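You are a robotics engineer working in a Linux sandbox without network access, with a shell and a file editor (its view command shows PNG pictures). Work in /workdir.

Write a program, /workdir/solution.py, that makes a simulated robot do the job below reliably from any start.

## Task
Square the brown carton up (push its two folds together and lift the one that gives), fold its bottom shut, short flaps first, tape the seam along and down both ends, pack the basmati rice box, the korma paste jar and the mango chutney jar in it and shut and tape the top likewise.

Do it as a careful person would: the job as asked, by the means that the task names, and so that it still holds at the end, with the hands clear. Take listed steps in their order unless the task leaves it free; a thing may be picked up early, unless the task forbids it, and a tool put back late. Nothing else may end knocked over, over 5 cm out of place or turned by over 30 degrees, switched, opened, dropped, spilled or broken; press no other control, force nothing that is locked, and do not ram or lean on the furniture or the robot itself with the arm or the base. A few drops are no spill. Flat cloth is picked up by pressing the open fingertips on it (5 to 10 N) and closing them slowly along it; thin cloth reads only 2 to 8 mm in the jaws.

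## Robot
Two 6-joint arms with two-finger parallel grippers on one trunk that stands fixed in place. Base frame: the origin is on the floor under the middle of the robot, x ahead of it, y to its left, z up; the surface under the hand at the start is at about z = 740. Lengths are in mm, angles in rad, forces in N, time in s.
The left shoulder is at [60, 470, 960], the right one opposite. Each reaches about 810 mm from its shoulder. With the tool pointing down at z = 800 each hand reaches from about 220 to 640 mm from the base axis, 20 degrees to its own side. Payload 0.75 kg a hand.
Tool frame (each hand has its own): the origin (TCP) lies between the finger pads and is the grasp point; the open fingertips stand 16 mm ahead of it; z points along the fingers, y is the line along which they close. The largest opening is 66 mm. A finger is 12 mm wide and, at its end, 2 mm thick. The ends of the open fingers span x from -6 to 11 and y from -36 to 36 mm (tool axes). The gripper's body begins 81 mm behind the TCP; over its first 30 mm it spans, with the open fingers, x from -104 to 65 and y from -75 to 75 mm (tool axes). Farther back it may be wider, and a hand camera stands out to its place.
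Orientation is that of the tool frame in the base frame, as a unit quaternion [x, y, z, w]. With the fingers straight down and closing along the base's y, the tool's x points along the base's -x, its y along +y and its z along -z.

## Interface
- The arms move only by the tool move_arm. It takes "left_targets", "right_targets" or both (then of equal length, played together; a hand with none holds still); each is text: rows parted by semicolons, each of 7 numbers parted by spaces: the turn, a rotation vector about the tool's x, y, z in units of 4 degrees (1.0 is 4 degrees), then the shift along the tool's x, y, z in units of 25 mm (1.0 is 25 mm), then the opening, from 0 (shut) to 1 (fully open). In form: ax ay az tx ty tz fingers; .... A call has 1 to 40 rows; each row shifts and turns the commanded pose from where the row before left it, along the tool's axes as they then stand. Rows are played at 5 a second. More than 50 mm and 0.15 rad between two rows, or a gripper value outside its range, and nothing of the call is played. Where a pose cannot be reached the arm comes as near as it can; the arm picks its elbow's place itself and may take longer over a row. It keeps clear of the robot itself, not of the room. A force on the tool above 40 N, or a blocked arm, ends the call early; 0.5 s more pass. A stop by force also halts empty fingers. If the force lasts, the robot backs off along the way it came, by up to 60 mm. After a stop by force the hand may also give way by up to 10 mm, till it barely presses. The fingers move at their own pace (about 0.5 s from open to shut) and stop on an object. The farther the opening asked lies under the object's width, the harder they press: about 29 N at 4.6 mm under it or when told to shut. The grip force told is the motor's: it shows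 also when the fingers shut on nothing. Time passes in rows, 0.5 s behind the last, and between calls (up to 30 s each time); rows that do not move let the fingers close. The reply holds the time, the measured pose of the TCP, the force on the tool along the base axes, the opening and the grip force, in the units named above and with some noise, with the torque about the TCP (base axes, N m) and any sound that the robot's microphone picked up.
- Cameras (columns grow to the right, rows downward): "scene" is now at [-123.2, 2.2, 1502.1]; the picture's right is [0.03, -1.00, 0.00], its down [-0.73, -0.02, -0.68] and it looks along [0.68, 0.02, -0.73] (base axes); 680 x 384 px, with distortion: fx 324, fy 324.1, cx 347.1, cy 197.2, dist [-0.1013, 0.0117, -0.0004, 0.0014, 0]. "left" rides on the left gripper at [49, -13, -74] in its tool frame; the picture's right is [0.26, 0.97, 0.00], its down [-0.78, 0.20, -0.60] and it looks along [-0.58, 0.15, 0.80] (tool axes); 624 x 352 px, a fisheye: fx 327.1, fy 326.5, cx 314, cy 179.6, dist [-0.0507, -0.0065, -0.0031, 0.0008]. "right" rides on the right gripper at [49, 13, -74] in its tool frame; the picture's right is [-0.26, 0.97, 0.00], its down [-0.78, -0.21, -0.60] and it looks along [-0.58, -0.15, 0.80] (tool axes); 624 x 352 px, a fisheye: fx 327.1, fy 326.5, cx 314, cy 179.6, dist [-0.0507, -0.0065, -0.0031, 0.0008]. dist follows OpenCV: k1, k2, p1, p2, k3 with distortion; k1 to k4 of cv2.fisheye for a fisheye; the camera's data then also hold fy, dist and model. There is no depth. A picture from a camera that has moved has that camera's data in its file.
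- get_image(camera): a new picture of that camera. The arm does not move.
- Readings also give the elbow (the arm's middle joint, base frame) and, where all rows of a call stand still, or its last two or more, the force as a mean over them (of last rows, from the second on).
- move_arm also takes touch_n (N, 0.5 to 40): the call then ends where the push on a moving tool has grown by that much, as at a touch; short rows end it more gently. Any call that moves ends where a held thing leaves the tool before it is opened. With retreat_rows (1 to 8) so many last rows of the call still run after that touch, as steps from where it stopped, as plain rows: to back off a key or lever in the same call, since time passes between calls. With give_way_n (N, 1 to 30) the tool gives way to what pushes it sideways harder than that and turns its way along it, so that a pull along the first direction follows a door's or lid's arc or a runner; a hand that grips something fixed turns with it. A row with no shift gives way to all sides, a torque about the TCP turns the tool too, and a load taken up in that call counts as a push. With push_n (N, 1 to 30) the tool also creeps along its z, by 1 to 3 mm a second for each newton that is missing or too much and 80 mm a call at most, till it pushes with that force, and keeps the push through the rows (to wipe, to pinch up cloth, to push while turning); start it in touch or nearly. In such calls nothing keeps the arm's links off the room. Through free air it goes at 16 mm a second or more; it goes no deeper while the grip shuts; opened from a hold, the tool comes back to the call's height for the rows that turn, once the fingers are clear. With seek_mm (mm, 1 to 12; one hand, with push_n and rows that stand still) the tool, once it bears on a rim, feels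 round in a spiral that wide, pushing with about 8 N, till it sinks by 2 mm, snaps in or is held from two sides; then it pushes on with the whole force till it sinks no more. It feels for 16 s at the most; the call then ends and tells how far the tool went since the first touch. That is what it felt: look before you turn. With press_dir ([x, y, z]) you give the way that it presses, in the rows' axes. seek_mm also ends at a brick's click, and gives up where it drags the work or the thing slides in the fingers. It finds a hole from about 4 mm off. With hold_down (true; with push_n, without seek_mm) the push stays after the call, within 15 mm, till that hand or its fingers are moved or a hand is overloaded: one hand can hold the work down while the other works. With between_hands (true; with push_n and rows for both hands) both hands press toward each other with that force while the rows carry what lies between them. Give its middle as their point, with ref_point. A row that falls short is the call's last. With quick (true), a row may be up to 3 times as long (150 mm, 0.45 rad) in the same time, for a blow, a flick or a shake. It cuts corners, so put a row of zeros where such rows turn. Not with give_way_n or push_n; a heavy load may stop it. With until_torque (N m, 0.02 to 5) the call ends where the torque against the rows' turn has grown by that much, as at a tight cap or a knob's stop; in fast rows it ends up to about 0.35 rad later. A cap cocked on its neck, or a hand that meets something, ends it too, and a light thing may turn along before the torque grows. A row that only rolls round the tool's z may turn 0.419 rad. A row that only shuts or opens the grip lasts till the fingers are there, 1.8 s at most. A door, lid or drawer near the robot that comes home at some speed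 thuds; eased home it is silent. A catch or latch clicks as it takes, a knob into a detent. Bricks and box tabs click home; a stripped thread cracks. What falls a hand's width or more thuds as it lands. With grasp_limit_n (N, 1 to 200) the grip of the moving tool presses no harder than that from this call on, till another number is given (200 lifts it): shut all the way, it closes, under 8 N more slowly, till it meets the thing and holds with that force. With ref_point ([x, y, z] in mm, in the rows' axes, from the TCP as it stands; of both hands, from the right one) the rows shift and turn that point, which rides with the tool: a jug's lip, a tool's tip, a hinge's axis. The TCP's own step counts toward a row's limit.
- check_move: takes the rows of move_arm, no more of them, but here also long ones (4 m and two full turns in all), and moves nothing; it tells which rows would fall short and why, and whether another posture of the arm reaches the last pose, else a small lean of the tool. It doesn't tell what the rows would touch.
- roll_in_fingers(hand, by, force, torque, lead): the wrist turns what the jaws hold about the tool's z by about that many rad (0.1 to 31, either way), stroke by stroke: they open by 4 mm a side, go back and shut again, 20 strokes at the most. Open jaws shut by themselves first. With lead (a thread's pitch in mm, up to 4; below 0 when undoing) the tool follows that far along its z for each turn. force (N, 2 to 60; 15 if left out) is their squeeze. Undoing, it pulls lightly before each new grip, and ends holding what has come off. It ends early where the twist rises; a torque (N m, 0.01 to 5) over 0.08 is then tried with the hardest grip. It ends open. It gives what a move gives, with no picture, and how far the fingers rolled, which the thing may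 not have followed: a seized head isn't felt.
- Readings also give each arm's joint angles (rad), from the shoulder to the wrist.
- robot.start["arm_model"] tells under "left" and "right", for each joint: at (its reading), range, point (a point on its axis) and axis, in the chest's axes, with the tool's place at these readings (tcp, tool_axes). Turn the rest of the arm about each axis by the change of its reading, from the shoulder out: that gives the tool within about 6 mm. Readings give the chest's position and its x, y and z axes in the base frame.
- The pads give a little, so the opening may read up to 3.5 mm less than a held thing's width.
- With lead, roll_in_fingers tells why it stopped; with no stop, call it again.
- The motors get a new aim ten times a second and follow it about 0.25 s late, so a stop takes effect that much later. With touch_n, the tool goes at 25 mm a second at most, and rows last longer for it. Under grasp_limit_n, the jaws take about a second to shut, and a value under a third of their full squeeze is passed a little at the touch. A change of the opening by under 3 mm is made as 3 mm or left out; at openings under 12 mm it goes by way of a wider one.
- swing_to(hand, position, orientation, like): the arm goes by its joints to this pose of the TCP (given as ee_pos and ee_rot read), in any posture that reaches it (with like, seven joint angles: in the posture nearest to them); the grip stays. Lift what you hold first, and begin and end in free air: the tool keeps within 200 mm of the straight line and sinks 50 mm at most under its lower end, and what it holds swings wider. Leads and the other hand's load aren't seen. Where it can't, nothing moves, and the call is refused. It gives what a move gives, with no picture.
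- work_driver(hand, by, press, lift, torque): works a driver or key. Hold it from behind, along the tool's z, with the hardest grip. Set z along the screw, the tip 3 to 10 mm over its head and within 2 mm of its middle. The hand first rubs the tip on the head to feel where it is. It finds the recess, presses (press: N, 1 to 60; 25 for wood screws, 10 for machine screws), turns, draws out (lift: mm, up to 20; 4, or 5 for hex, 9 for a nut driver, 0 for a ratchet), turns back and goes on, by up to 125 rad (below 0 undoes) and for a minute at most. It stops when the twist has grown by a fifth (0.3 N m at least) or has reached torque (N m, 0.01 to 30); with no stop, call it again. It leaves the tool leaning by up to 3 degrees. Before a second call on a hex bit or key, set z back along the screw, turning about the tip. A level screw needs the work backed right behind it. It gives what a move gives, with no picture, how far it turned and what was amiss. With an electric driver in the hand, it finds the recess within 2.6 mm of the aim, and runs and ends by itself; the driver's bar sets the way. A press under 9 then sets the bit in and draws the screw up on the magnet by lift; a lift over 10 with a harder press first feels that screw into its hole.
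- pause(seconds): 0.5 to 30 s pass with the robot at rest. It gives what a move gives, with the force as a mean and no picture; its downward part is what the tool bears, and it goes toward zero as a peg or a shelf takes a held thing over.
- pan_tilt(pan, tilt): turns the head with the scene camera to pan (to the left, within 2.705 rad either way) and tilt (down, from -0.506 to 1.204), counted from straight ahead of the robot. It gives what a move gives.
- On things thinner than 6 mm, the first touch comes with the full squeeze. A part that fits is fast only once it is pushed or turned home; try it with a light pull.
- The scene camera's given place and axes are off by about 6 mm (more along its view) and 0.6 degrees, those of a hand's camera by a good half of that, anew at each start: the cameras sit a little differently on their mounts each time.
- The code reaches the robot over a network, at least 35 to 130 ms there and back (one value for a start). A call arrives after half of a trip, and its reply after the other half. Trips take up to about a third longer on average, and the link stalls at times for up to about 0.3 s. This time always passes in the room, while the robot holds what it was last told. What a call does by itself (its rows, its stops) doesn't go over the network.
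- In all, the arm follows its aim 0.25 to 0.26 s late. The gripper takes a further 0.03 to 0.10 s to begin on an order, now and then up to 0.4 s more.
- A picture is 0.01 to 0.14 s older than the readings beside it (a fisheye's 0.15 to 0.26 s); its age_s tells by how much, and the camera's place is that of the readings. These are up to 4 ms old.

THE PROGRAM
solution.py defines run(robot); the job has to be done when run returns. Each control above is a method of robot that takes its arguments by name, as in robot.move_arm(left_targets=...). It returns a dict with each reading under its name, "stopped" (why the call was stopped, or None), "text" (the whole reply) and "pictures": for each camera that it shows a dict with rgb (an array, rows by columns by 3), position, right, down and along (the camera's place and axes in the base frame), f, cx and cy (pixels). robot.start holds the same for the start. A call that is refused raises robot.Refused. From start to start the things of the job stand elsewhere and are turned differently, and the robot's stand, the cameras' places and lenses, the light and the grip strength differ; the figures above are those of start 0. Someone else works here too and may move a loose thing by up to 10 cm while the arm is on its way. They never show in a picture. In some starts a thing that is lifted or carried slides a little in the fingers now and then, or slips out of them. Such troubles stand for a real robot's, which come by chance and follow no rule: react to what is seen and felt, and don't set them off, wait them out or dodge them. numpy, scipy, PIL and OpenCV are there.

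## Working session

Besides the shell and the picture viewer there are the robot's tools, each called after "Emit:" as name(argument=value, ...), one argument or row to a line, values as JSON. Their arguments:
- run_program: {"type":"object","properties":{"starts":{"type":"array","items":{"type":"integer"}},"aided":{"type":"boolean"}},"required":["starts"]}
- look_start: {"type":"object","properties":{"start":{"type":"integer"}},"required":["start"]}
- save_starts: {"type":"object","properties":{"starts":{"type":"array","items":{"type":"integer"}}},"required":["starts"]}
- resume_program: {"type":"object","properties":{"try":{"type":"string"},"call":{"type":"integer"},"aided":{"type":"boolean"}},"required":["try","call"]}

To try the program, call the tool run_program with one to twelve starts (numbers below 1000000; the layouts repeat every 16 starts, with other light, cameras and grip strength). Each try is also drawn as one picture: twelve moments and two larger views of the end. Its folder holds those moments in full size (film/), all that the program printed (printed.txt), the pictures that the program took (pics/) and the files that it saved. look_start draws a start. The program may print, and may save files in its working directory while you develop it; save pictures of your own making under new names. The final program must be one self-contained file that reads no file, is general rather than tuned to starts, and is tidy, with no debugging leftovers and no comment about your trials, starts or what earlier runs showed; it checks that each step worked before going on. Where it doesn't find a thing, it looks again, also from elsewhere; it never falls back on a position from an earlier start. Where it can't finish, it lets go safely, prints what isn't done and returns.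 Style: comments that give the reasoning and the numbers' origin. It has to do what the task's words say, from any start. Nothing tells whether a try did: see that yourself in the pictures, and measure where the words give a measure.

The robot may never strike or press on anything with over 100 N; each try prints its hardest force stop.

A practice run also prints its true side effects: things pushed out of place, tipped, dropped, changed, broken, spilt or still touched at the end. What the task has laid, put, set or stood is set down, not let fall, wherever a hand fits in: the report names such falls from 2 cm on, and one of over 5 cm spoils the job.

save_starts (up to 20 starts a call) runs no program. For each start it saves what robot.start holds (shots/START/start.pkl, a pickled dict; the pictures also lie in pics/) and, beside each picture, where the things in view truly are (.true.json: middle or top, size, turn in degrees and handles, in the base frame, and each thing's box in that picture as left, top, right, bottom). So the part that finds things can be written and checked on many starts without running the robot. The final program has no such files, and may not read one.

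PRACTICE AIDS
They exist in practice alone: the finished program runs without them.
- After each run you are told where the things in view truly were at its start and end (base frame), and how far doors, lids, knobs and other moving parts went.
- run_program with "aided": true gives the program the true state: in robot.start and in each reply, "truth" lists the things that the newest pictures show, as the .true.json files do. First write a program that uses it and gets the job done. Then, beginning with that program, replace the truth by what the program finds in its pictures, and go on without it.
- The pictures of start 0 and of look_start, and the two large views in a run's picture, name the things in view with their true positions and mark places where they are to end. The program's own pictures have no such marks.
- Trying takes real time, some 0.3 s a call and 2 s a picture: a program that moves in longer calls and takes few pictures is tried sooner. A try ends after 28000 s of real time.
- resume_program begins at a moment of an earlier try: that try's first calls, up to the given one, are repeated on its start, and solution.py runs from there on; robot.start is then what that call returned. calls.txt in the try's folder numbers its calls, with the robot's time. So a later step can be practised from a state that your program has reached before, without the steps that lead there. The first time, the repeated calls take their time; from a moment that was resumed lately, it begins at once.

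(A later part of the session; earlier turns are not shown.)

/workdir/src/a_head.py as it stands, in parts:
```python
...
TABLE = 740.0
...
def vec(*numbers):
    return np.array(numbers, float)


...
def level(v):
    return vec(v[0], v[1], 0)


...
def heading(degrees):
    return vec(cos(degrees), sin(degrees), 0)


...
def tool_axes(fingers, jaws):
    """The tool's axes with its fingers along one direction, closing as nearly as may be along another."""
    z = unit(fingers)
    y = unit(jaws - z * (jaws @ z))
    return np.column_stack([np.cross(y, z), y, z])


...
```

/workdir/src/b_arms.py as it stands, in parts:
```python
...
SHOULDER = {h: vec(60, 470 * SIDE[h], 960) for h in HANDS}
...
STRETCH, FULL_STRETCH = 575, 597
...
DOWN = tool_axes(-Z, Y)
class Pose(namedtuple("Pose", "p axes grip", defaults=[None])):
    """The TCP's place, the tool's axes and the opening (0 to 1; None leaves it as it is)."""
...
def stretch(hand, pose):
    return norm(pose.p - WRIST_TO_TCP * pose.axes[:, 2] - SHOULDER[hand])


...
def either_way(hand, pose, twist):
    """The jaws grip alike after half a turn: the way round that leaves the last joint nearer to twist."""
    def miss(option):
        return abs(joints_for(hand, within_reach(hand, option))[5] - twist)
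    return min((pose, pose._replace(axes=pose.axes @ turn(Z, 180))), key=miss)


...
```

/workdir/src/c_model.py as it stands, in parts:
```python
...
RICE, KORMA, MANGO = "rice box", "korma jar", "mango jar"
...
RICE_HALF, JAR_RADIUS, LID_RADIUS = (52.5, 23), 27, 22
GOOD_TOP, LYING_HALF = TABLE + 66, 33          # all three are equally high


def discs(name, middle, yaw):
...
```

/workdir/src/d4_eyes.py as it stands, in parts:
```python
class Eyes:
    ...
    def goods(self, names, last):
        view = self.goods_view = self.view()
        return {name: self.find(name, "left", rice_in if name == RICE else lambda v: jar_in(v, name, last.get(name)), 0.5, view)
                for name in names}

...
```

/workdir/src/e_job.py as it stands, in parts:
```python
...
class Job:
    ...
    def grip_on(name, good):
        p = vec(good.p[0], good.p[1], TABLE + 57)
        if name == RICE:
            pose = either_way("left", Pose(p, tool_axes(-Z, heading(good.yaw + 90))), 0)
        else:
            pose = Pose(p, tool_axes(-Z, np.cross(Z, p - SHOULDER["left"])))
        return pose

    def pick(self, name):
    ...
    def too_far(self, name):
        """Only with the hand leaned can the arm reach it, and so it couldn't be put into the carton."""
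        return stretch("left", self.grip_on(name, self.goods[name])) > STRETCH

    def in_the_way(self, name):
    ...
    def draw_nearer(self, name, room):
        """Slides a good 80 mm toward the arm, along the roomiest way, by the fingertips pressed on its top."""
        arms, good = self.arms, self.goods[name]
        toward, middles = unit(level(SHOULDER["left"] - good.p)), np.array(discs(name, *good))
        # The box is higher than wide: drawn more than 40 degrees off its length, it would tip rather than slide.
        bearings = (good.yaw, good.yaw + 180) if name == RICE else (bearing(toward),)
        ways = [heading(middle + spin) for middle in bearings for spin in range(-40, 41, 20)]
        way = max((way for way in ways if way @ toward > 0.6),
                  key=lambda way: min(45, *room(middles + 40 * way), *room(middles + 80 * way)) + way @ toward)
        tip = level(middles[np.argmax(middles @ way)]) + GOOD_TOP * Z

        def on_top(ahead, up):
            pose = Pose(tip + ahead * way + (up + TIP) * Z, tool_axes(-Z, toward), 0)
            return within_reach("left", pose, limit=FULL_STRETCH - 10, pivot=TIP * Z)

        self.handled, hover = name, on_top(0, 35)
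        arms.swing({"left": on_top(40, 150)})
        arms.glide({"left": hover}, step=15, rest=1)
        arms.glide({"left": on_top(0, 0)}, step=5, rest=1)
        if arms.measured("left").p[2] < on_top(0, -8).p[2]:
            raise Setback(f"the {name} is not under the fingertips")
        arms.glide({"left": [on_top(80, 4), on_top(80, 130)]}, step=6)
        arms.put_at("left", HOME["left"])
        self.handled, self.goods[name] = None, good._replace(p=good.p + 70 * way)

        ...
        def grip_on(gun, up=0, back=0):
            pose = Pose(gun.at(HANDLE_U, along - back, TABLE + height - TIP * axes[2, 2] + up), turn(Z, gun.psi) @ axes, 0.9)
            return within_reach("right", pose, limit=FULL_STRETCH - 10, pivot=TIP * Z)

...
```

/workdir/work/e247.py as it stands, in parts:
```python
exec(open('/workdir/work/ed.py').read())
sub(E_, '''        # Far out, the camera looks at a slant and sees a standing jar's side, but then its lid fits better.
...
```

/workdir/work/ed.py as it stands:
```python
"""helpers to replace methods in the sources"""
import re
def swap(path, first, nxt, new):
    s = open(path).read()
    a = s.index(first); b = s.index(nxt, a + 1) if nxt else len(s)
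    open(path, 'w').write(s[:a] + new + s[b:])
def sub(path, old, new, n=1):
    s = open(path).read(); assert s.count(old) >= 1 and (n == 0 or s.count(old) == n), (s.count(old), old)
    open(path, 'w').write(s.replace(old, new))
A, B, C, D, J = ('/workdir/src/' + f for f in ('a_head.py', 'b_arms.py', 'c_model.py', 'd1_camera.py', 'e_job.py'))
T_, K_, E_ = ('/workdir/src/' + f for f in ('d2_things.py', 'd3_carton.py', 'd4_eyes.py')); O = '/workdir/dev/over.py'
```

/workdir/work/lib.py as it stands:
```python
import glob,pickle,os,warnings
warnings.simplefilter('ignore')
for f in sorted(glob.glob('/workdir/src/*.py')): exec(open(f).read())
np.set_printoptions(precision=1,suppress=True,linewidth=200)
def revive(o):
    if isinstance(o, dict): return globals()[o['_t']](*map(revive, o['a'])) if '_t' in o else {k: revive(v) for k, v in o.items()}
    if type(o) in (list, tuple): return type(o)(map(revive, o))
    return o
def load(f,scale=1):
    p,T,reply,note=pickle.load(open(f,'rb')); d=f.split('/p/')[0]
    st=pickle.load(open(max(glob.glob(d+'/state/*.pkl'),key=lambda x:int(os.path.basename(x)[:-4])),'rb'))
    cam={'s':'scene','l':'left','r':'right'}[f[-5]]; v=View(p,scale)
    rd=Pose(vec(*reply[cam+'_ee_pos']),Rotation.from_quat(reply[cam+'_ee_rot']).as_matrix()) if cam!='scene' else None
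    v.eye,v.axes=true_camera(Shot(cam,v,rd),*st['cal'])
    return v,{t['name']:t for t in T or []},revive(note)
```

View /workdir/runs/187_start247/film.png

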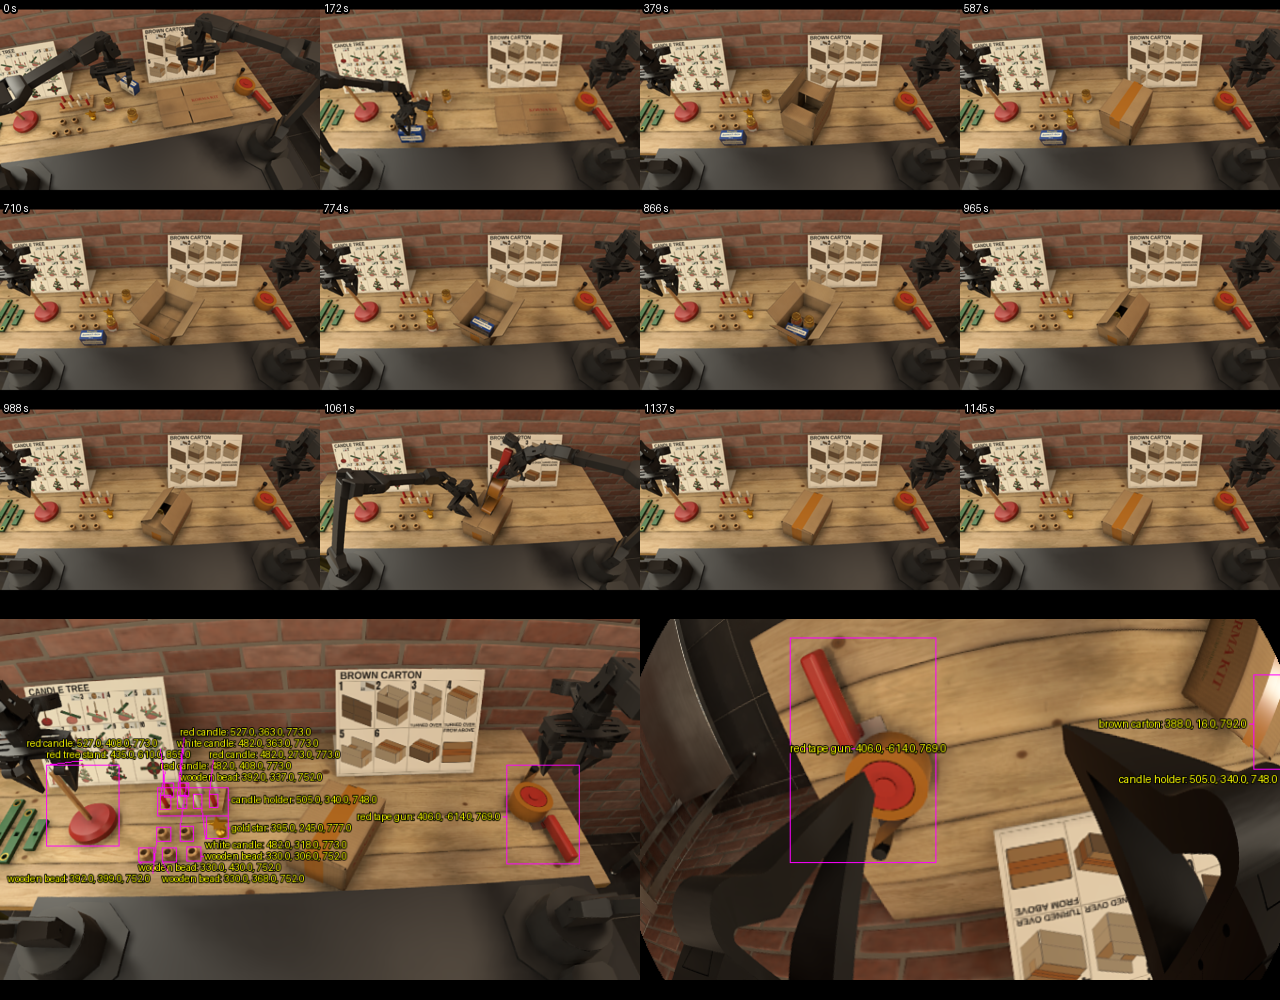

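```bash
cd /workdir && sed -n 120,200p dev/over.py; ls runs/187_start247/pics | grep png | tr '\n' ' ' | head -c 2500; echo; sed -n 44,75p runs/186_start247/calls.txt | cut -c1-110
```

```text
                           reply={k: v for k, v in a.reply.items() if k != 'pictures'})), open(f'state/{N[0]}.pkl', 'wb')); STEP[1] = N[0]
STEP = [0, 0]
class Enough(Exception): pass
_to_do, _count, _back = Job.to_do, Job.count, Job.stand_back
def to_do(s): save(s); print(f'-- @{N[0]}'); return _to_do(s)
def count(s, name):
    if name != 'setback':
        STEP[0] += 1
        if name == STOP or STEP[0] > LAST: raise Enough
        VERBOSE[0] = LOUD.get(name, 1); print(f'== {STEP[0]} {name} @{STEP[1]} t={s.arms.reply["time"]:.0f} real {time.time() - T0:.0f}')
    elif s.tries[name] >= PATIENCE: raise GiveUp('patience')
    return _count(s, name)
def where(): return ' < '.join(f'{f.name}:{f.lineno}' for f in traceback.extract_tb(sys.exc_info()[2])[::-1] if f.name not in ('new', 'call', 'go_on', 'work', 'run', 'find'))
def stand_back(s):
    print(f'!! [{N[0]}] {sys.exc_info()[1]} :: {where()}')
    NOTE.clear(); NOTE['what'] = 'film'; s.arms.call('get_image', camera='scene'); _back(s)
Job.to_do, Job.count, Job.stand_back = to_do, count, stand_back
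def revive(o):
    if isinstance(o, dict): return globals()[o['_t']](*map(revive, o['a'])) if '_t' in o else {k: revive(v) for k, v in o.items()}
    if type(o) in (list, tuple): return type(o)(map(revive, o))
    return o
def run(robot):
    old = sys.stdout; sys.stdout = open('log.txt', 'w', buffering=1)
    job = Job(robot); JOB.append(job)
    try:
        if RESUME:
            st, n = min(((revive(pickle.load(open(f'/workdir/runs/{r}/state/{c}.pkl', 'rb'))), c) for r, c in RESUME), key=lambda x: abs(x[0]['reply']['time'] - robot.start.get('time', 0)))
            vars(job).update(st['job']); job.arms.aim = st['aim']; job.arms.offsets, job.eyes.mounts = st['cal']; STEP[0] = st['i']; TRUTH.update(st['T']); N[0] = n; job.arms.reply = st['reply']
            job.tries = Counter(job.tries); job.tries['setback'] = 0; job.go_on(lost=True)
        else: job.work()
        print('== done @', N[0], f'real {time.time() - T0:.0f}')
    except Enough: print('== enough @', N[0])
    except Exception as x:
        print(f'!! END [{N[0]}] {x!r} :: {where()}')
        try: NOTE['what'] = 'film'; job.arms.call('get_image', camera='scene')
        except Exception: pass
    sys.stdout = old
T0 = time.time()
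000_left.png 000_right.png 000_scene.png 004_scene.png 005_scene.png 009_left.png 010_right.png 014_left.png 015_right.png 019_left.png 020_right.png 024_left.png 025_right.png 029_left.png 030_right.png 034_left.png 035_right.png 039_left.png 040_right.png 044_left.png 045_right.png 049_scene.png 050_scene.png 051_scene.png 055_left.png 075_scene.png 076_scene.png 077_scene.png 081_left.png 101_scene.png 102_scene.png 103_scene.png 106_left.png 126_scene.png 127_scene.png 128_scene.png 131_scene.png 140_scene.png 141_scene.png 142_scene.png 145_scene.png 157_scene.png 165_scene.png 168_scene.png 188_scene.png 191_scene.png 198_scene.png 208_scene.png 217_scene.png 220_scene.png 226_scene.png 227_scene.png 230_scene.png 237_scene.png 238_scene.png 241_scene.png 242_left.png 245_scene.png 248_right.png 256_scene.png 264_scene.png 273_scene.png 274_scene.png 306_scene.png 307_scene.png 308_scene.png 309_scene.png 311_right.png 313_scene.png 316_scene.png 324_scene.png 327_scene.png 335_scene.png 338_scene.png 345_scene.png 353_scene.png 361_scene.png 362_scene.png 365_left.png 370_scene.png 371_scene.png 372_scene.png 375_left.png 378_left.png 379_left.png 381_scene.png 382_scene.png 385_left.png 392_scene.png 403_scene.png 404_scene.png 407_left.png 415_scene.png 427_scene.png 428_scene.png 431_left.png 438_scene.png 454_scene.png 455_scene.png 458_scene.png 479_scene.png 480_scene.png 481_scene.png 484_scene.png 491_scene.png 492_scene.png 495_scene.png 496_left.png 499_scene.png 502_right.png 509_scene.png 517_scene.png 525_scene.png 526_scene.png 558_scene.png 559_scene.png 560_scene.png 561_scene.png 562_scene.png 564_right.png 
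44 89.5 s move_arm
45 89.6 s get_image
46 90.5 s move_arm
47 92.1 s move_arm
48 93.3 s move_arm
49 95.0 s move_arm
50 97.2 s move_arm
51 99.4 s move_arm
52 101.0 s move_arm
53 103.2 s move_arm
54 104.6 s move_arm
55 105.6 s move_arm
56 106.6 s move_arm
57 107.6 s move_arm
58 109.4 s move_arm
59 112.0 s move_arm
60 113.7 s swing_to
61 113.8 s get_image
62 114.2 s get_image
63 114.6 s get_image
64 118.3 s move_arm
65 120.7 s move_arm
66 120.8 s get_image
67 121.7 s move_arm
68 123.5 s move_arm
69 124.7 s move_arm
70 126.3 s move_arm
71 128.5 s move_arm
72 130.8 s move_arm
73 132.4 s move_arm
74 134.7 s move_arm
75 135.9 s move_arm
```

```bash
cd /workdir && sed -n 84,175p runs/186_start247/calls.txt | awk '{printf "%s:%s ",$1,substr($4,1,2)}'; echo; ls runs/186_start247/pics | grep png | tail -n +26 | tr '\n' ' '; cat work/pp.py
```

```text
84:ge 85:ge 86:mo 87:mo 88:ge 89:mo 90:mo 91:sw 92:sw 93:ge 94:ge 95:ge 96:mo 97:pa 98:ge 99:mo 100:pa 101:ge 102:sw 103:ge 104:ge 105:ge 106:mo 107:mo 108:mo 109:mo 110:sw 111:ge 112:ge 113:ge 114:mo 115:mo 116:mo 117:mo 118:mo 119:sw 120:sw 121:ge 122:ge 123:ge 124:mo 125:pa 126:ge 127:mo 128:pa 129:ge 130:sw 131:ge 132:ge 133:ge 134:mo 135:mo 136:mo 137:mo 138:mo 139:sw 140:sw 141:ge 142:ge 143:ge 144:mo 145:pa 146:ge 147:mo 148:pa 149:ge 150:sw 151:ge 152:ge 153:ge 154:mo 155:mo 156:mo 157:mo 158:sw 159:ge 160:ge 161:ge 162:mo 163:mo 164:mo 165:mo 166:mo 167:sw 168:sw 169:ge 170:ge 171:ge 172:mo 173:pa 174:ge 175:mo 
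075_scene.png 076_scene.png 077_scene.png 081_left.png 101_scene.png 102_scene.png 103_scene.png 106_left.png 112_scene.png 113_scene.png 114_scene.png 117_left.png 121_left.png 123_scene.png 124_scene.png 125_scene.png 132_scene.png 133_scene.png 134_scene.png 143_scene.png 144_scene.png 145_scene.png 148_left.png 151_left.png 154_scene.png 155_scene.png 156_scene.png 165_scene.png 166_scene.png 167_scene.png 170_left.png 173_left.png 175_scene.png 176_scene.png 177_scene.png 184_scene.png 185_scene.png 186_scene.png 195_scene.png 196_scene.png 197_scene.png 200_left.png 203_left.png 212_scene.png 213_scene.png 214_scene.png 217_left.png 220_left.png 222_scene.png 223_scene.png # pp.py run_start cols scale name[:x0,y0,x1,y1] ...
import sys,glob,cv2,numpy as np
d,cols,sc=sys.argv[1],int(sys.argv[2]),float(sys.argv[3]); ims=[]
for a in sys.argv[4:]:
    n,_,box=a.partition(':'); dd=d
    if '/' in n: dd,n=n.split('/')
    f=sorted(glob.glob(f'/workdir/runs/{dd.replace("s","_start")}/pics/{n}*.png'))[0]; im=cv2.imread(f)
    if box: x0,y0,x1,y1=map(int,box.split(',')); im=im[y0:y1,x0:x1]
    im=cv2.resize(im,None,fx=sc,fy=sc,interpolation=cv2.INTER_CUBIC if sc>1 else cv2.INTER_AREA); cv2.putText(im,dd+' '+n,(2,12),0,.45,(255,255,0),1); ims.append(im)
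h=max(a.shape[0] for a in ims); w=max(a.shape[1] for a in ims); M=np.zeros((h*-(-len(ims)//cols),w*cols,3),np.uint8)
for i,a in enumerate(ims): M[i//cols*h:i//cols*h+a.shape[0],i%cols*w:i%cols*w+a.shape[1]]=a
cv2.imwrite('/workdir/work/a.png',M)
```

```bash
cd /workdir && ./bld stop=fetch patience=6 last=8 && cat st
```

```text
#!/bin/bash
# st [run] : steps and failures of each start
n=${1:-$(ls /workdir/runs | sort | tail -1 | cut -c1-3)}
for d in $(ls -d /workdir/runs/${n}_* | sort -V); do echo "## $(basename $d) $(grep '^== ' $d/log.txt | awk '{printf "%s ", substr($2,1,1)~/[0-9]/ ? $2 ":" $3 : $2}' | sed 's/fold_//g; s/_bottom//g; s/make_room/room/g; s/tidy_gun/g/g; s/note_tape/ok/g')"; grep "thud\|^!!\|EYE-OFF\|LOW$2" $d/log.txt | sed 's/stopped in //; s/the force on the tool passed its limit at//; s/ (the readings are.*::/ ::/; s/; the commanded pose is now the measured one//; s/play:[0-9]* < glide:[0-9]* < //; s/\(carton[a-z_]*\) .*err \(.*\) true.*EYE-OFF/\1 EYE-OFF \2/' | awk '/LOW/{if(l++>1)next} /EYE-OFF/{if(e++>2)next} 1' | cut -c1-${W:-150}; done
```

Emit:
resume_program(
  try="186_start247",
  call=102,
  aided=true,
)

```text
start 247: the program ran to its end; ended at 281 s after 84 calls; force stops 0; side effects: none; picture: runs/188_start247/film.png
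truly, at the start (base frame, mm): brown carton middle [395.0, -205.0, 742.0], turned -90.0 degrees; basmati rice box middle [560.0, 41.0, 773.0], turned 42.0 degrees; brown carton inside top [350.0, -205.0, 818.0], turned -90.0 degrees; korma paste jar middle [353.0, 42.0, 773.0], turned 1.0 degrees; mango chutney jar middle [447.0, 156.0, 773.0], turned -149.0 degrees; lid middle [353.0, 42.0, 802.0], turned 1.0 degrees; lid middle [447.0, 156.0, 802.0], turned -149.0 degrees; brown carton left bottom flap middle [310.0, -170.0, 748.0], turned to 0.0 degrees (shut 90.0, open 0.0); brown carton front bottom flap middle [306.0, -205.0, 742.0], turned to 0.0 degrees (shut 90.0, open 0.0); brown carton left wall middle [395.0, -170.0, 748.0], turned to 2.0 degrees (shut 90.0, open 0.0); gold star middle [395.0, 245.0, 777.0], turned -90.0 degrees; brown carton back bottom flap middle [306.0, -355.0, 751.0], turned to 0.0 degrees (shut 90.0, open 0.0); brown carton back wall middle [395.0, -355.0, 751.0], turned to 178.0 degrees (shut 90.0, open 0.0); brown carton left top flap middle [480.0, -170.0, 748.0], turned to 0.0 degrees (shut 90.0, open 0.0); brown carton front top flap middle [484.0, -205.0, 742.0], turned to 0.0 degrees (shut 90.0, open 0.0); brown carton back top flap middle [484.0, -355.0, 751.0], turned to 0.0 degrees (shut 90.0, open 0.0)
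truly, at the end (base frame, mm): brown carton middle [395.0, -205.0, 742.0], turned -90.0 degrees; basmati rice box middle [652.0, 40.0, 773.0], turned 39.0 degrees; brown carton inside top [350.0, -205.0, 818.0], turned -90.0 degrees; korma paste jar middle [506.0, 166.0, 773.0], turned 14.0 degrees; mango chutney jar middle [328.0, 222.0, 773.0], turned -147.0 degrees; wooden bead middle [330.0, 430.0, 752.0], turned 90.0 degrees; brown carton back bottom flap middle [306.0, -355.0, 751.0], turned to 0.0 degrees (shut 90.0, open 0.0); wooden bead middle [330.0, 368.0, 752.0], turned 90.0 degrees; wooden bead middle [392.0, 399.0, 752.0], turned 90.0 degrees; brown carton back wall middle [395.0, -355.0, 751.0], turned to 178.0 degrees (shut 90.0, open 0.0); wooden bead middle [392.0, 337.0, 752.0], turned 90.0 degrees; red candle middle [482.0, 408.0, 773.0], turned 90.0 degrees; red tape gun middle [404.0, -621.0, 769.0], turned 10.0 degrees; wooden bead middle [330.0, 306.0, 752.0], turned 90.0 degrees; red tree stand middle [435.0, 610.0, 855.0], turned -90.0 degrees; lid middle [328.0, 222.0, 802.0], turned -147.0 degrees
truly, parts that move: brown carton left bottom flap turns from 90 (shut) to 0 (open) degrees: 0 at the start, 0 to 0 on the way, 0 at the end; brown carton front bottom flap turns from 90 (shut) to 0 (open) degrees: 0 at the start, 0 to 0 on the way, 0 at the end; brown carton left wall turns from 90 (shut) to 0 (open) degrees: 2 at the start, 2 to 2 on the way, 2 at the end; brown carton back bottom flap turns from 90 (shut) to 0 (open) degrees: 0 at the start, 0 to 0 on the way, 0 at the end; brown carton back wall turns from 90 (shut) to 0 (open) degrees: 178 at the start, 178 to 178 on the way, 178 at the end; brown carton left top flap turns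 from 90 (shut) to 0 (open) degrees: 0 at the start, 0 to 0 on the way, 0 at the end; brown carton front top flap turns from 90 (shut) to 0 (open) degrees: 0 at the start, 0 to 0 on the way, 0 at the end; brown carton back top flap turns from 90 (shut) to 0 (open) degrees: 0 at the start, 0 to 0 on the way, 0 at the end
```

```bash
cd /workdir && d=$(ls -dt runs/* | head -1); echo $d; grep -v "score" $d/log.txt | cut -c1-200 | sed -n '/== 2/,$p' | head -70
```

```text
runs/188_start247
```

```bash
cd /workdir && d=runs/188_start247; ls $d; cut -c1-200 $d/log.txt | tail -n +28 | head -90
```

```text
calls.txt
film
film.png
log.txt
p
pics
printed.txt
solution.py
state
  [46] r [ 299 -470 1052] e[-1  0 -8] F[ 2  0 -4] w66.0 | 
-- @46
      carton score 626.68
   [47] carton 0.7s: lying [ 399.5 -210.9] psi 0.0 sh 2 flaps [0 0 0 0 0 0 0 0] | err [-5.9  4.5] 0.0 true  sh 2 [0 0 0 0 0 0 0 0] tilt 0
      rice box score 0.98
      korma jar score 1.06
      mango jar score 1.05
   [48] goods 0.3s: r [662.  37.   0.] 39 err [10. -3.] -0 z 773 tilt 0 | k [516. 165.   0.] 0 err [10. -1.] 0 z 773 tilt 0 | m [338. 222.   0.] 0 err [10.  0.] 0 z 773 tilt 0
look: the left hand cannot reach [662.  37. 797.]
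!! [48] the left hand cannot reach [662.  37. 797.] :: within_reach:197 < miss:203 < either_way:204 < grip_on:1420 < too_far:1538 < in_the_way:1544 < next_step:1342
  [50] l [ 302  470 1056] e[ 2  0 -4] F[8 0 3] w66.0 | (395,-205) 0 t0 
  [51] r [ 299 -470 1052] e[-1  0 -8] F[ 2  0 -6] w66.0 | (395,-205) 0 t0 
  [52] l [ 302  470 1056] e[ 2  0 -4] F[7 0 3] w66.0 | 
  [53] r [ 299 -470 1052] e[-1  0 -8] F[ 2  0 -4] w66.0 | 
-- @53
      carton score 622.23
   [54] carton 0.7s: lying [ 399.5 -210.9] psi 0.0 sh 2 flaps [0 0 0 0 0 0 0 0] | err [-5.9  4.5] 0.0 true  sh 2 [0 0 0 0 0 0 0 0] tilt 0
      rice box score 0.98
      korma jar score 1.07
      mango jar score 1.05
   [55] goods 0.3s: r [662.  37.   0.] 39 err [10. -3.] -0 z 773 tilt 0 | k [515. 165.   0.] 0 err [ 9. -1.] 0 z 773 tilt 0 | m [338. 222.   0.] 0 err [10.  0.] 0 z 773 tilt 0
look: the left hand cannot reach [662.  37. 797.]
!! [55] the left hand cannot reach [662.  37. 797.] :: within_reach:197 < miss:203 < either_way:204 < grip_on:1420 < too_far:1538 < in_the_way:1544 < next_step:1342
  [57] l [ 302  470 1056] e[ 2  0 -4] F[ 8 -1  3] w66.0 | (395,-205) 0 t0 
  [58] r [ 299 -470 1052] e[-1  0 -8] F[ 2 -1 -6] w66.0 | (395,-205) 0 t0 
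  [59] l [ 302  470 1056] e[ 2  0 -4] F[9 0 3] w66.0 | 
  [60] r [ 299 -470 1052] e[-1  0 -8] F[ 1  0 -4] w66.0 | 
-- @60
      carton score 624.84
   [61] carton 0.7s: lying [ 399.5 -210.9] psi 0.0 sh 2 flaps [0 0 0 0 0 0 0 0] | err [-5.9  4.5] 0.0 true  sh 2 [0 0 0 0 0 0 0 0] tilt 0
      rice box score 0.98
      korma jar score 1.06
      mango jar score 1.05
   [62] goods 0.3s: r [662.  37.   0.] 39 err [10. -3.] -0 z 773 tilt 0 | k [515. 165.   0.] 0 err [ 9. -1.] 0 z 773 tilt 0 | m [338. 222.   0.] 0 err [10.  0.] 0 z 773 tilt 0
look: the left hand cannot reach [662.  37. 797.]
!! [62] the left hand cannot reach [662.  37. 797.] :: within_reach:197 < miss:203 < either_way:204 < grip_on:1420 < too_far:1538 < in_the_way:1544 < next_step:1342
  [64] l [ 302  470 1056] e[ 2  0 -4] F[7 0 2] w66.0 | (395,-205) 0 t0 
  [65] r [ 299 -470 1052] e[-1  0 -8] F[ 1  0 -5] w66.0 | (395,-205) 0 t0 
  [66] l [ 302  470 1056] e[ 2  0 -4] F[ 8 -1  3] w66.0 | 
  [67] r [ 299 -470 1052] e[-1  0 -8] F[ 2  1 -4] w66.0 | 
-- @67
      carton score 635.94
   [68] carton 0.8s: lying [ 399.5 -210.9] psi 0.0 sh 2 flaps [0 0 0 0 0 0 0 0] | err [-5.9  4.5] 0.0 true  sh 2 [0 0 0 0 0 0 0 0] tilt 0
      rice box score 0.97
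      korma jar score 1.07
      mango jar score 1.05
   [69] goods 0.3s: r [662.  37.   0.] 39 err [10. -3.] -0 z 773 tilt 0 | k [515. 165.   0.] 0 err [ 9. -1.] 0 z 773 tilt 0 | m [338. 222.   0.] 0 err [10.  0.] 0 z 773 tilt 0
look: the left hand cannot reach [662.  37. 797.]
!! [69] the left hand cannot reach [662.  37. 797.] :: within_reach:197 < miss:203 < either_way:204 < grip_on:1420 < too_far:1538 < in_the_way:1544 < next_step:1342
  [71] l [ 302  470 1056] e[ 2  0 -4] F[ 7 -1  2] w66.0 | (395,-205) 0 t0 
  [72] r [ 299 -470 1052] e[-1  0 -8] F[ 1  1 -5] w66.0 | (395,-205) 0 t0 
  [73] l [ 302  470 1056] e[ 2  0 -4] F[7 0 4] w66.0 | 
  [74] r [ 299 -470 1052] e[-1  0 -8] F[ 2  0 -5] w66.0 | 
-- @74
      carton score 624.03
   [75] carton 0.6s: lying [ 399.5 -210.9] psi 0.0 sh 2 flaps [0 0 0 0 0 0 0 0] | err [-5.9  4.5] 0.0 true  sh 2 [0 0 0 0 0 0 0 0] tilt 0
      rice box score 0.98
      korma jar score 1.06
      mango jar score 1.05
   [76] goods 0.3s: r [662.  37.   0.] 39 err [10. -3.] -0 z 773 tilt 0 | k [515. 165.   0.] 0 err [ 9. -1.] 0 z 773 tilt 0 | m [338. 222.   0.] 0 err [10.  0.] 0 z 773 tilt 0
look: the left hand cannot reach [662.  37. 797.]
!! [76] the left hand cannot reach [662.  37. 797.] :: within_reach:197 < miss:203 < either_way:204 < grip_on:1420 < too_far:1538 < in_the_way:1544 < next_step:1342
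  [78] l [ 302  470 1056] e[ 2  0 -4] F[8 0 4] w66.0 | (395,-205) 0 t0 
  [79] r [ 299 -470 1052] e[-1  0 -8] F[ 2  0 -5] w66.0 | (395,-205) 0 t0 
  [80] l [ 302  470 1056] e[ 2  0 -4] F[8 0 3] w66.0 | 
  [81] r [ 299 -470 1052] e[-1  0 -8] F[ 2  0 -4] w66.0 | 
-- @81
      carton score 616.40
   [82] carton 0.7s: lying [ 400.  -210.9] psi 0.2 sh 2 flaps [0 0 0 0 0 0 0 0] | err [-5.9  5. ] 0.2 true  sh 2 [0 0 0 0 0 0 0 0] tilt 0
      rice box score 0.98
      korma jar score 1.06
      mango jar score 1.05
   [83] goods 0.3s: r [662.  37.   0.] 39 err [10. -3.] -0 z 773 tilt 0 | k [516. 165.   0.] 0 err [10. -1.] 0 z 773 tilt 0 | m [338. 222.   0.] 0 err [10.  0.] 0 z 773 tilt 0
look: the left hand cannot reach [662.  37. 797.]
!! END [83] GiveUp('patience') :: count:2464
```

```bash
cd /workdir && python3 - <<'EOF'
exec(open('/workdir/work/ed.py').read())
sub(J, '''        return stretch("left", self.grip_on(name, self.goods[name])) > STRETCH
''', '''        return stretch("left", Pose(level(self.goods[name].p) + GOOD_GRIP * Z, DOWN)) > STRETCH
''')
sub(J, '''        p = vec(good.p[0], good.p[1], TABLE + 57)
        if name == RICE:
            pose = either_way("left", Pose(p, tool_axes(-Z, heading(good.yaw + 90))), 0)
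        else:
            pose = Pose(p, tool_axes(-Z, np.cross(Z, p - SHOULDER["left"])))
        return pose
''', '''        p = level(good.p) + GOOD_GRIP * Z
        if name == RICE:
            return either_way("left", Pose(p, tool_axes(-Z, heading(good.yaw + 90))), 0)
        return Pose(p, tool_axes(-Z, np.cross(Z, p - SHOULDER["left"])))
''')
sub(C, '''GOOD_TOP, LYING_HALF = TABLE + 66, 33          # all three are equally high
''', '''GOOD_TOP, LYING_HALF = TABLE + 66, 33          # all three are equally high
GOOD_GRIP = GOOD_TOP - 9                       # the TCP's height on them: the lower rim of a jar's lid
''')
EOF
grep -n "either_way" src/*.py; ./bld stop=fetch patience=6 last=8
```

```text
src/b_arms.py:94:def either_way(hand, pose, twist):
src/e_job.py:180:            return either_way("left", Pose(p, tool_axes(-Z, heading(good.yaw + 90))), 0)
src/e_job.py:273:        plain = either_way("left", Pose(edge + (TABLE + top + TIP) * Z, tool_axes(-Z, across), 28 / OPENING), 0)
src/e_job.py:390:            foot = (either_way("left", grip, 0) if name == RICE else grip).shifted(-height * Z)
src/e_job.py:565:        spin = both(lambda h, s: plain(STANDING_AT, 42, s).axes.T @ either_way(h, plain(STANDING_AT, 42, s), 60).axes)
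```

Emit:
resume_program(
  try="186_start247",
  call=102,
  aided=true,
)

```text
start 247: the program ran to its end; ended at 367 s after 110 calls; force stops 0; side effects: none; picture: runs/189_start247/film.png
truly, at the start (base frame, mm): brown carton middle [395.0, -205.0, 742.0], turned -90.0 degrees; basmati rice box middle [560.0, 41.0, 773.0], turned 42.0 degrees; brown carton inside top [350.0, -205.0, 818.0], turned -90.0 degrees; korma paste jar middle [353.0, 42.0, 773.0], turned 1.0 degrees; mango chutney jar middle [447.0, 156.0, 773.0], turned -149.0 degrees; lid middle [353.0, 42.0, 802.0], turned 1.0 degrees; lid middle [447.0, 156.0, 802.0], turned -149.0 degrees; brown carton left bottom flap middle [310.0, -170.0, 748.0], turned to 0.0 degrees (shut 90.0, open 0.0); brown carton front bottom flap middle [306.0, -205.0, 742.0], turned to 0.0 degrees (shut 90.0, open 0.0); brown carton left wall middle [395.0, -170.0, 748.0], turned to 2.0 degrees (shut 90.0, open 0.0); gold star middle [395.0, 245.0, 777.0], turned -90.0 degrees; brown carton back bottom flap middle [306.0, -355.0, 751.0], turned to 0.0 degrees (shut 90.0, open 0.0); brown carton back wall middle [395.0, -355.0, 751.0], turned to 178.0 degrees (shut 90.0, open 0.0); brown carton left top flap middle [480.0, -170.0, 748.0], turned to 0.0 degrees (shut 90.0, open 0.0); brown carton front top flap middle [484.0, -205.0, 742.0], turned to 0.0 degrees (shut 90.0, open 0.0); brown carton back top flap middle [484.0, -355.0, 751.0], turned to 0.0 degrees (shut 90.0, open 0.0)
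truly, at the end (base frame, mm): 
truly, parts that move: brown carton left bottom flap turns from 90 (shut) to 0 (open) degrees: 0 at the start, 0 to 0 on the way, 0 at the end; brown carton front bottom flap turns from 90 (shut) to 0 (open) degrees: 0 at the start, 0 to 0 on the way, 0 at the end; brown carton left wall turns from 90 (shut) to 0 (open) degrees: 2 at the start, 2 to 2 on the way, 2 at the end; brown carton back bottom flap turns from 90 (shut) to 0 (open) degrees: 0 at the start, 0 to 0 on the way, 0 at the end; brown carton back wall turns from 90 (shut) to 0 (open) degrees: 178 at the start, 178 to 178 on the way, 178 at the end; brown carton left top flap turns from 90 (shut) to 0 (open) degrees: 0 at the start, 0 to 0 on the way, 0 at the end; brown carton front top flap turns from 90 (shut) to 0 (open) degrees: 0 at the start, 0 to 0 on the way, 0 at the end; brown carton back top flap turns from 90 (shut) to 0 (open) degrees: 0 at the start, 0 to 0 on the way, 0 at the end
```

```bash
cd /workdir && d=$(ls -dt runs/* | head -1); echo $d; grep -v "score\|carton 0" $d/log.txt | cut -c1-130 | sed 's/| (395,-205) 0 t0//' | tail -n +26 | head -70
```

```text
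runs/189_start247
   [50] room 0.1s: 
  [51] l [535  37 957] e[ -7   1 -13] F[-15  13  -4] w0.0  lw=2
  [52] l [576  49 845] e[ -5   4 -10] F[-16  13   2] w0.0 | (395,-205) -0 t0 lw=2
  [53] l [578  48 811] e[ -4   3 -10] F[-10   8   4] w0.0 | (395,-205) -0 t0 lw=2
make_room: the rice box is not under the fingertips
!! [53] the rice box is not under the fingertips :: draw_nearer:1592 < make_room:1601
  [55] l [ 581   45 1003] e[ -1   0 -37] F[ 2 -2 -6] w0.0  
  [56] r [ 299 -469 1053] e[-1  1 -7] F[ 3  0 -2] w66.0  
  [57] l [ 302  470 1057] e[-279  425   17] F[7 0 3] w0.0 | 
  [58] r [ 299 -469 1053] e[-1  1 -7] F[ 3  0 -2] w66.0 | 
-- @58
== 4 right_good @58 t=290 real 96
   [61] room 0.1s: 
  [62] l [532  88 890] e[ -7   1 -12] F[-13  13  -1] w65.8 | (395,-205) -0 t0 
  [65] l [563 109 888] e[ -3   4 -13] F[-13  14   0] w65.8  
  [69] l [582  87 882] e[ -4   2 -27] F[ 19 -15  -2] w27.7 | (395,-205) -0 t0 
  [70] l [581  88 816] e[ -5   4 -10] F[-14  10   2] w27.7 | (395,-205) -0 t0 
  [71] l [587  84 816] e[ -5   4 -10] F[-18  13   2] w27.7 | (395,-205) -0 t0 
  [72] l [591  81 804] e[0 1 8] F[-10   8  14] w27.7 | (395,-205) -0 t0 
  [73] l [518 135 770] e[ -4   3 -18] F[ 16 -11  -4] w27.8  
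  [74] l [518 136 912] e[ -4   4 -28] F[ 2 -1 -6] w27.7  
  [75] l [ 303  470 1057] e[-220  337  117] F[8 0 3] w27.7 | 
-- @75
== 5 right_good @75 t=316 real 116
   [78] room 0.1s: 
  [79] l [540 118 894] e[ -6   3 -12] F[-13  13   0] w65.8  
  [82] l [536 117 894] e[ -2   2 -12] F[-9  9 -2] w65.8  
  [86] l [ 302  470 1057] e[-235  355  150] F[ 8 -1  3] w65.8 | 
-- @86
   [88] goods 0.3s: r [578.   94.8   0. ] 52 err [ 9.  -0.2] -1 z 773 tilt 180 | k [497. 181.   0.] 0 err [14. -2.] 0 z 773 tilt 0
== 6 make_room @86 t=327 real 128
   [89] room 0.1s: 
  [90] l [572  97 975] e[ -2  -1 -11] F[-14  11  -3] w65.8  
  [91] l [571  99 845] e[ -3   2 -10] F[-9  6  2] w65.8 | (395,-205) -0 t0 
   [92] good_under_hand 0.4s: r [573.8  92.2   0.2] 53 err [ 4.8 -2.8] 0 z 773 tilt 180
  [93] l [571  97 844] e[ -2   4 -11] F[-17  13   0] w65.8 | 
  [94] l [572  94 816] e[-1  1 -5] F[ 2 -2  4] w65.8 | 
  [95] l [572  94 799] e[-1  1 -7] F[-3  2  3] w65.8 | 
  [96] l [571  95 798] e[-1  2 -8] F[-14  10   4] w50.0 | 
  [97] l [567  98 877] e[ -6   4 -38] F[ 7 -5 -8] w47.9 | 
  [98] l [269 220 905] e[  1   0 -10] F[ 8 -7 -5] w47.9 | 
  [99] l [268 221 873] e[ 0  1 -1] F[ 1 -1  2] w47.9 | 
  [100] l [268 221 828] e[0 1 0] F[ 2 -1  1] w47.9 | 
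  [101] l [268 221 807] e[ 0  1 -1] F[ 2 -2  3] w47.9 | 
  [102] l [267 219 804] e[-1 -1  0] F[ 0 -1  6] w47.9 | 
  [103] l [267 219 803] e[-1 -1  3] F[-2 -1 15] w47.8 | 
  [104] l [266 218 802] e[-2 -2  7] F[-5  1 23] w47.8 | 
  [105] l [263 216 799] e[-3 -2  4] F[-3  1 15] w57.4 | 
  [106] l [263 224 904] e[ -3   6 -11] F[ 1  1 -6] w58.7 | 
  [107] l [ 302  469 1057] e[ 36 251 142] F[7 0 3] w58.7 | 
-- @107
   [109] goods 0.3s: r [261.  221.5   0. ] 95 err [5.  1.5] 4 z 775 tilt 174 | k [493. 181.   0.] 0 err [10. -2.] 0 z 773 tilt 0 |
   [110] gun 0.3s: [ 403.2 -617.6] 4 err [-0.8  3.4] -6
== enough @ 110
```

```bash
cd /workdir && d=runs/189_start247; grep -v "score\|carton 0" $d/log.txt | cut -c1-130 | sed 's/| (395,-205) -*0 t0//' | sed -n 13,26p; python3 - <<'EOF'
import glob
print([f.split('/')[-1] for f in sorted(glob.glob('/workdir/runs/189_start247/pics/*.png'))][-24:])
EOF
grep -n "def sub\|exec" work/lib.py; cat work/x_tip.py | head -30; ls work/x_*
```

```text
   [39] calibrate 16.9s: [ 0.6  0.1 -0.3 -2.2 -1.2 -1.7] [ 0.7  0.1 -0.  -2.6 -0.9  0.6] [ 0.  -1.3  5.6 -0.2 -0.1 -0.2] [-0.9 -2.
-- @39
   [41] goods 0.3s: r [662.  37.   0.] 39 err [10. -3.] -0 z 773 tilt 0 | k [516. 165.   0.] 0 err [10. -1.] 0 z 773 tilt 0 | m [3
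== 2 make_room @39 t=254 real 71
   [42] room 0.1s: 
  [43] l [584  25 955] e[ -5   0 -13] F[-16  13  -2] w0.0  lw=2
  [44] l [622  23 841] e[ -6   0 -12] F[-12   9   4] w0.0  lw=2
  [45] l [627  22 819] e[-2 -2  1] F[-17  14   9] w0.0  lw=2
  [46] l [547  26 916] e[ -4   2 -34] F[-1  1 -6] w0.0  lw=2
  [47] l [ 302  470 1056] e[-249  446  106] F[7 0 3] w0.0 | 
-- @47
   [49] goods 0.3s: r [605.8  66.2   0. ] 54 err [ 0.8 -1.8] -0 z 763 tilt 90 | k [516. 165.   0.] 0 err [10. -1.] 0 z 773 tilt 0 
== 3 make_room @47 t=273 real 85
   [50] room 0.1s: 
['172_scene.png', '179_scene.png', '180_scene.png', '181_scene.png', '185_scene.png', '190_scene.png', '191_scene.png', '192_scene.png', '195_left.png', '198_left.png', '199_left.png', '208_scene.png', '209_scene.png', '210_scene.png', '213_left.png', '216_left.png', '217_left.png', '219_scene.png', '220_scene.png', '221_scene.png', '224_left.png', '242_scene.png', '243_scene.png', '244_scene.png']
3:for f in sorted(glob.glob('/workdir/src/*.py')): exec(open(f).read())

def body(T, fresh):
    d = vec(-1, 0, 0); mid = {'front': -76.75 * d, 'back': 76.75 * d, 'left': 111.75 * Y, 'right': -111.75 * Y}
    A, B = [], []
    for s in WALLS:
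        k = 'brown carton' if s == 'front' else s + ' wall'
        if k in fresh: A.append(mid[s]); B.append(T[k]['centre'])
        for end, z in (('bottom', -1), ('top', 1)):
            k = f'{s} {end} flap'
            if k in fresh: A.append(mid[s] + z * Z * (51 if s in ('front', 'back') else 47)); B.append(T[k]['pivot'])
    A, B = np.array(A), np.array(B, float); R = Rotation.align_vectors(B - B.mean(0), A - A.mean(0))[0].as_matrix()
    return R, B.mean(0) - R @ A.mean(0)
def tipinfo(j):
    try: R, c = body(TRUTH, FRESH)
    except Exception as x: return print('   no body', x)
    tips = {h: j.arms.measured(h).p + TIP * j.arms.measured(h).axes[:, 2] for h in HANDS}
    print('      TIP turned %.0f centre' % np.degrees(np.arctan2(R[2, 0], -R[2, 2])), WORK.local(c).round(), 'tips in body', *[(R.T @ (tips[h] - c)).round() for h in HANDS])
def tip_over(self):
    frame, w, z = self.carton.frame, -60, TABLE + 113
    through = self.take_by_the_ends(w, z); tipinfo(self)
    self.expect(stance=ON_SIDE, frame=Frame(WORK.at(0, 35, 0), WORK.psi))
    S = [(frame, w, z + 27)] + [(WORK, a, TABLE + b) for a, b in ROLLING]
    try:
        for part in PARTS:
            through(*[S[i] for i in part], step=5); tipinfo(self)
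    except Setback: tipinfo(self)
    self.arms.call('get_image', camera='scene')
    raise Enough
Job.tip_over = tip_over
PARTS = [(0,), (1,), (2,), (3,), (4,), (5,)]
work/x_crease.py
work/x_tip.py
```

```bash
cd /workdir && python3 - <<'EOF'
exec(open('/workdir/work/ed.py').read())
sub(J, '''        tip = level(middles[np.argmax(middles @ way)]) + GOOD_TOP * Z
''', '''        # Friction shifts the load on the table some 25 mm ahead of the fingertips, so they press behind the middle.
        tip = level(good.p) - 6 * way + GOOD_TOP * Z
''')
EOF
wc -l runs/189_start247/calls.txt; grep -n " 25[34]\.[0-9] s" runs/189_start247/calls.txt; python3 work/pp.py 189s247 3 2 180:200,120,420,300 220:200,120,420,300 243:150,170,370,350
```

```text
212 runs/189_start247/calls.txt
141:141 253.7 s swing_to
142:142 253.8 s get_image
143:143 254.1 s get_image
144:144 254.5 s get_image
```

View /workdir/work/a.png

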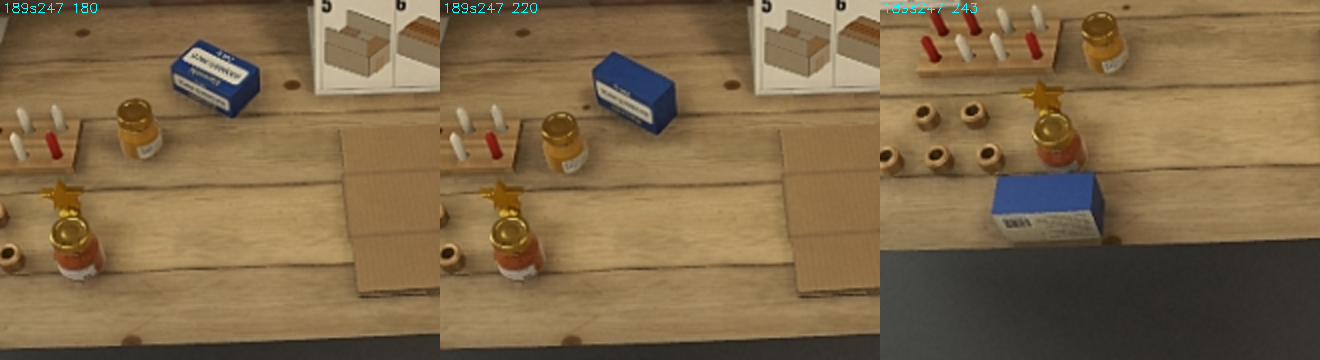

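```bash
cd /workdir && ./bld stop=fetch patience=6 last=3 from=189@39
```

```text
(no output)
```

Emit:
resume_program(
  try="189_start247",
  call=141,
  aided=true,
)

```text
start 247: the program ran to its end; ended at 293 s after 18 calls; force stops 0; side effects: none; picture: runs/190_start247/film.png
truly, at the start (base frame, mm): brown carton middle [395.0, -205.0, 742.0], turned -90.0 degrees; basmati rice box middle [560.0, 41.0, 773.0], turned 42.0 degrees; brown carton inside top [350.0, -205.0, 818.0], turned -90.0 degrees; korma paste jar middle [353.0, 42.0, 773.0], turned 1.0 degrees; mango chutney jar middle [447.0, 156.0, 773.0], turned -149.0 degrees; lid middle [353.0, 42.0, 802.0], turned 1.0 degrees; lid middle [447.0, 156.0, 802.0], turned -149.0 degrees; brown carton left bottom flap middle [310.0, -170.0, 748.0], turned to 0.0 degrees (shut 90.0, open 0.0); brown carton front bottom flap middle [306.0, -205.0, 742.0], turned to 0.0 degrees (shut 90.0, open 0.0); brown carton left wall middle [395.0, -170.0, 748.0], turned to 2.0 degrees (shut 90.0, open 0.0); gold star middle [395.0, 245.0, 777.0], turned -90.0 degrees; brown carton back bottom flap middle [306.0, -355.0, 751.0], turned to 0.0 degrees (shut 90.0, open 0.0); brown carton back wall middle [395.0, -355.0, 751.0], turned to 178.0 degrees (shut 90.0, open 0.0); brown carton left top flap middle [480.0, -170.0, 748.0], turned to 0.0 degrees (shut 90.0, open 0.0); brown carton front top flap middle [484.0, -205.0, 742.0], turned to 0.0 degrees (shut 90.0, open 0.0); brown carton back top flap middle [484.0, -355.0, 751.0], turned to 0.0 degrees (shut 90.0, open 0.0)
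truly, at the end (base frame, mm): brown carton middle [395.0, -205.0, 742.0], turned -90.0 degrees; basmati rice box middle [514.0, 60.0, 773.0], turned 39.0 degrees; brown carton inside top [350.0, -205.0, 818.0], turned -90.0 degrees; korma paste jar middle [506.0, 166.0, 773.0], turned 14.0 degrees; mango chutney jar middle [328.0, 222.0, 773.0], turned -147.0 degrees; wooden bead middle [330.0, 430.0, 752.0], turned 90.0 degrees; brown carton back bottom flap middle [306.0, -355.0, 751.0], turned to 0.0 degrees (shut 90.0, open 0.0); wooden bead middle [330.0, 368.0, 752.0], turned 90.0 degrees; wooden bead middle [392.0, 399.0, 752.0], turned 90.0 degrees; brown carton back wall middle [395.0, -355.0, 751.0], turned to 178.0 degrees (shut 90.0, open 0.0); wooden bead middle [392.0, 337.0, 752.0], turned 90.0 degrees; red candle middle [482.0, 408.0, 773.0], turned 90.0 degrees; red tape gun middle [404.0, -621.0, 769.0], turned 10.0 degrees; wooden bead middle [330.0, 306.0, 752.0], turned 90.0 degrees; red tree stand middle [435.0, 610.0, 855.0], turned -90.0 degrees; lid middle [328.0, 222.0, 802.0], turned -147.0 degrees
truly, parts that move: brown carton left bottom flap turns from 90 (shut) to 0 (open) degrees: 0 at the start, 0 to 0 on the way, 0 at the end; brown carton front bottom flap turns from 90 (shut) to 0 (open) degrees: 0 at the start, 0 to 0 on the way, 0 at the end; brown carton left wall turns from 90 (shut) to 0 (open) degrees: 2 at the start, 2 to 2 on the way, 2 at the end; brown carton back bottom flap turns from 90 (shut) to 0 (open) degrees: 0 at the start, 0 to 0 on the way, 0 at the end; brown carton back wall turns from 90 (shut) to 0 (open) degrees: 178 at the start, 178 to 178 on the way, 178 at the end; brown carton left top flap turns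 from 90 (shut) to 0 (open) degrees: 0 at the start, 0 to 0 on the way, 0 at the end; brown carton front top flap turns from 90 (shut) to 0 (open) degrees: 0 at the start, 0 to 0 on the way, 0 at the end; brown carton back top flap turns from 90 (shut) to 0 (open) degrees: 0 at the start, 0 to 0 on the way, 0 at the end
```

```bash
cd /workdir && d=$(ls -dt runs/* | head -1); echo $d; grep -v "score\|carton 0" $d/log.txt | cut -c1-130 | sed 's/| (395,-205) -*0 t0//' | head -40
```

```text
runs/190_start247
-- @39
   [40] carton 1.3s: lying [ 400.1 -210.9] psi 0.0 sh 2 flaps [0 0 0 0 0 0 0 0] | err [-5.9  5.1] 0.0 true  sh 2 [0 0 0 0 0 0 0 0]
   [41] goods 0.4s: r [662.5  37.    0. ] 39 err [10.5 -3. ] -0 z 773 tilt 0 | k [516. 165.   0.] 0 err [10. -1.] 0 z 773 tilt 0 |
== 2 make_room @39 t=254 real 45
   [42] room 0.1s: 
  [43] l [615  45 954] e[ -5   1 -14] F[-17  12  -2] w0.0  
  [44] l [653  44 838] e[ -6   0 -14] F[-17  12   2] w0.0  
  [45] l [658  44 817] e[-1  0  1] F[-14  10   8] w0.0  
  [46] l [579  47 913] e[ -3   3 -36] F[ 1 -1 -6] w0.0  lw=2
  [47] l [ 302  470 1056] e[-279  426  107] F[8 1 3] w0.0 | 
-- @47
   [49] goods 0.3s: r [594.8  49.2   0. ] 40 err [ 9.8 -1.8] 1 z 773 tilt 0 | k [516. 165.   0.] 0 err [10. -1.] 0 z 773 tilt 0 | 
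== 3 make_room @47 t=274 real 59
   [50] room 0.1s: 
  [51] l [549  54 958] e[ -7   0 -12] F[-15  13  -4] w0.0  lw=2
  [52] l [590  56 845] e[ -5   2 -10] F[-16  13   2] w0.0  lw=2
  [53] l [593  54 821] e[-1  0  0] F[-12   9   8] w0.0  lw=2
  [54] l [514  55 922] e[ -3   2 -30] F[ 4 -3 -6] w0.0  lw=2
  [55] l [ 302  469 1057] e[-215  416  105] F[8 0 3] w0.0 | 
-- @55
   [57] goods 0.3s: r [522.5  57.    0. ] 40 err [ 8.5 -3. ] 1 z 773 tilt 0 | k [516. 165.   0.] 0 err [10. -1.] 0 z 773 tilt 0 | 
== enough @ 57
```

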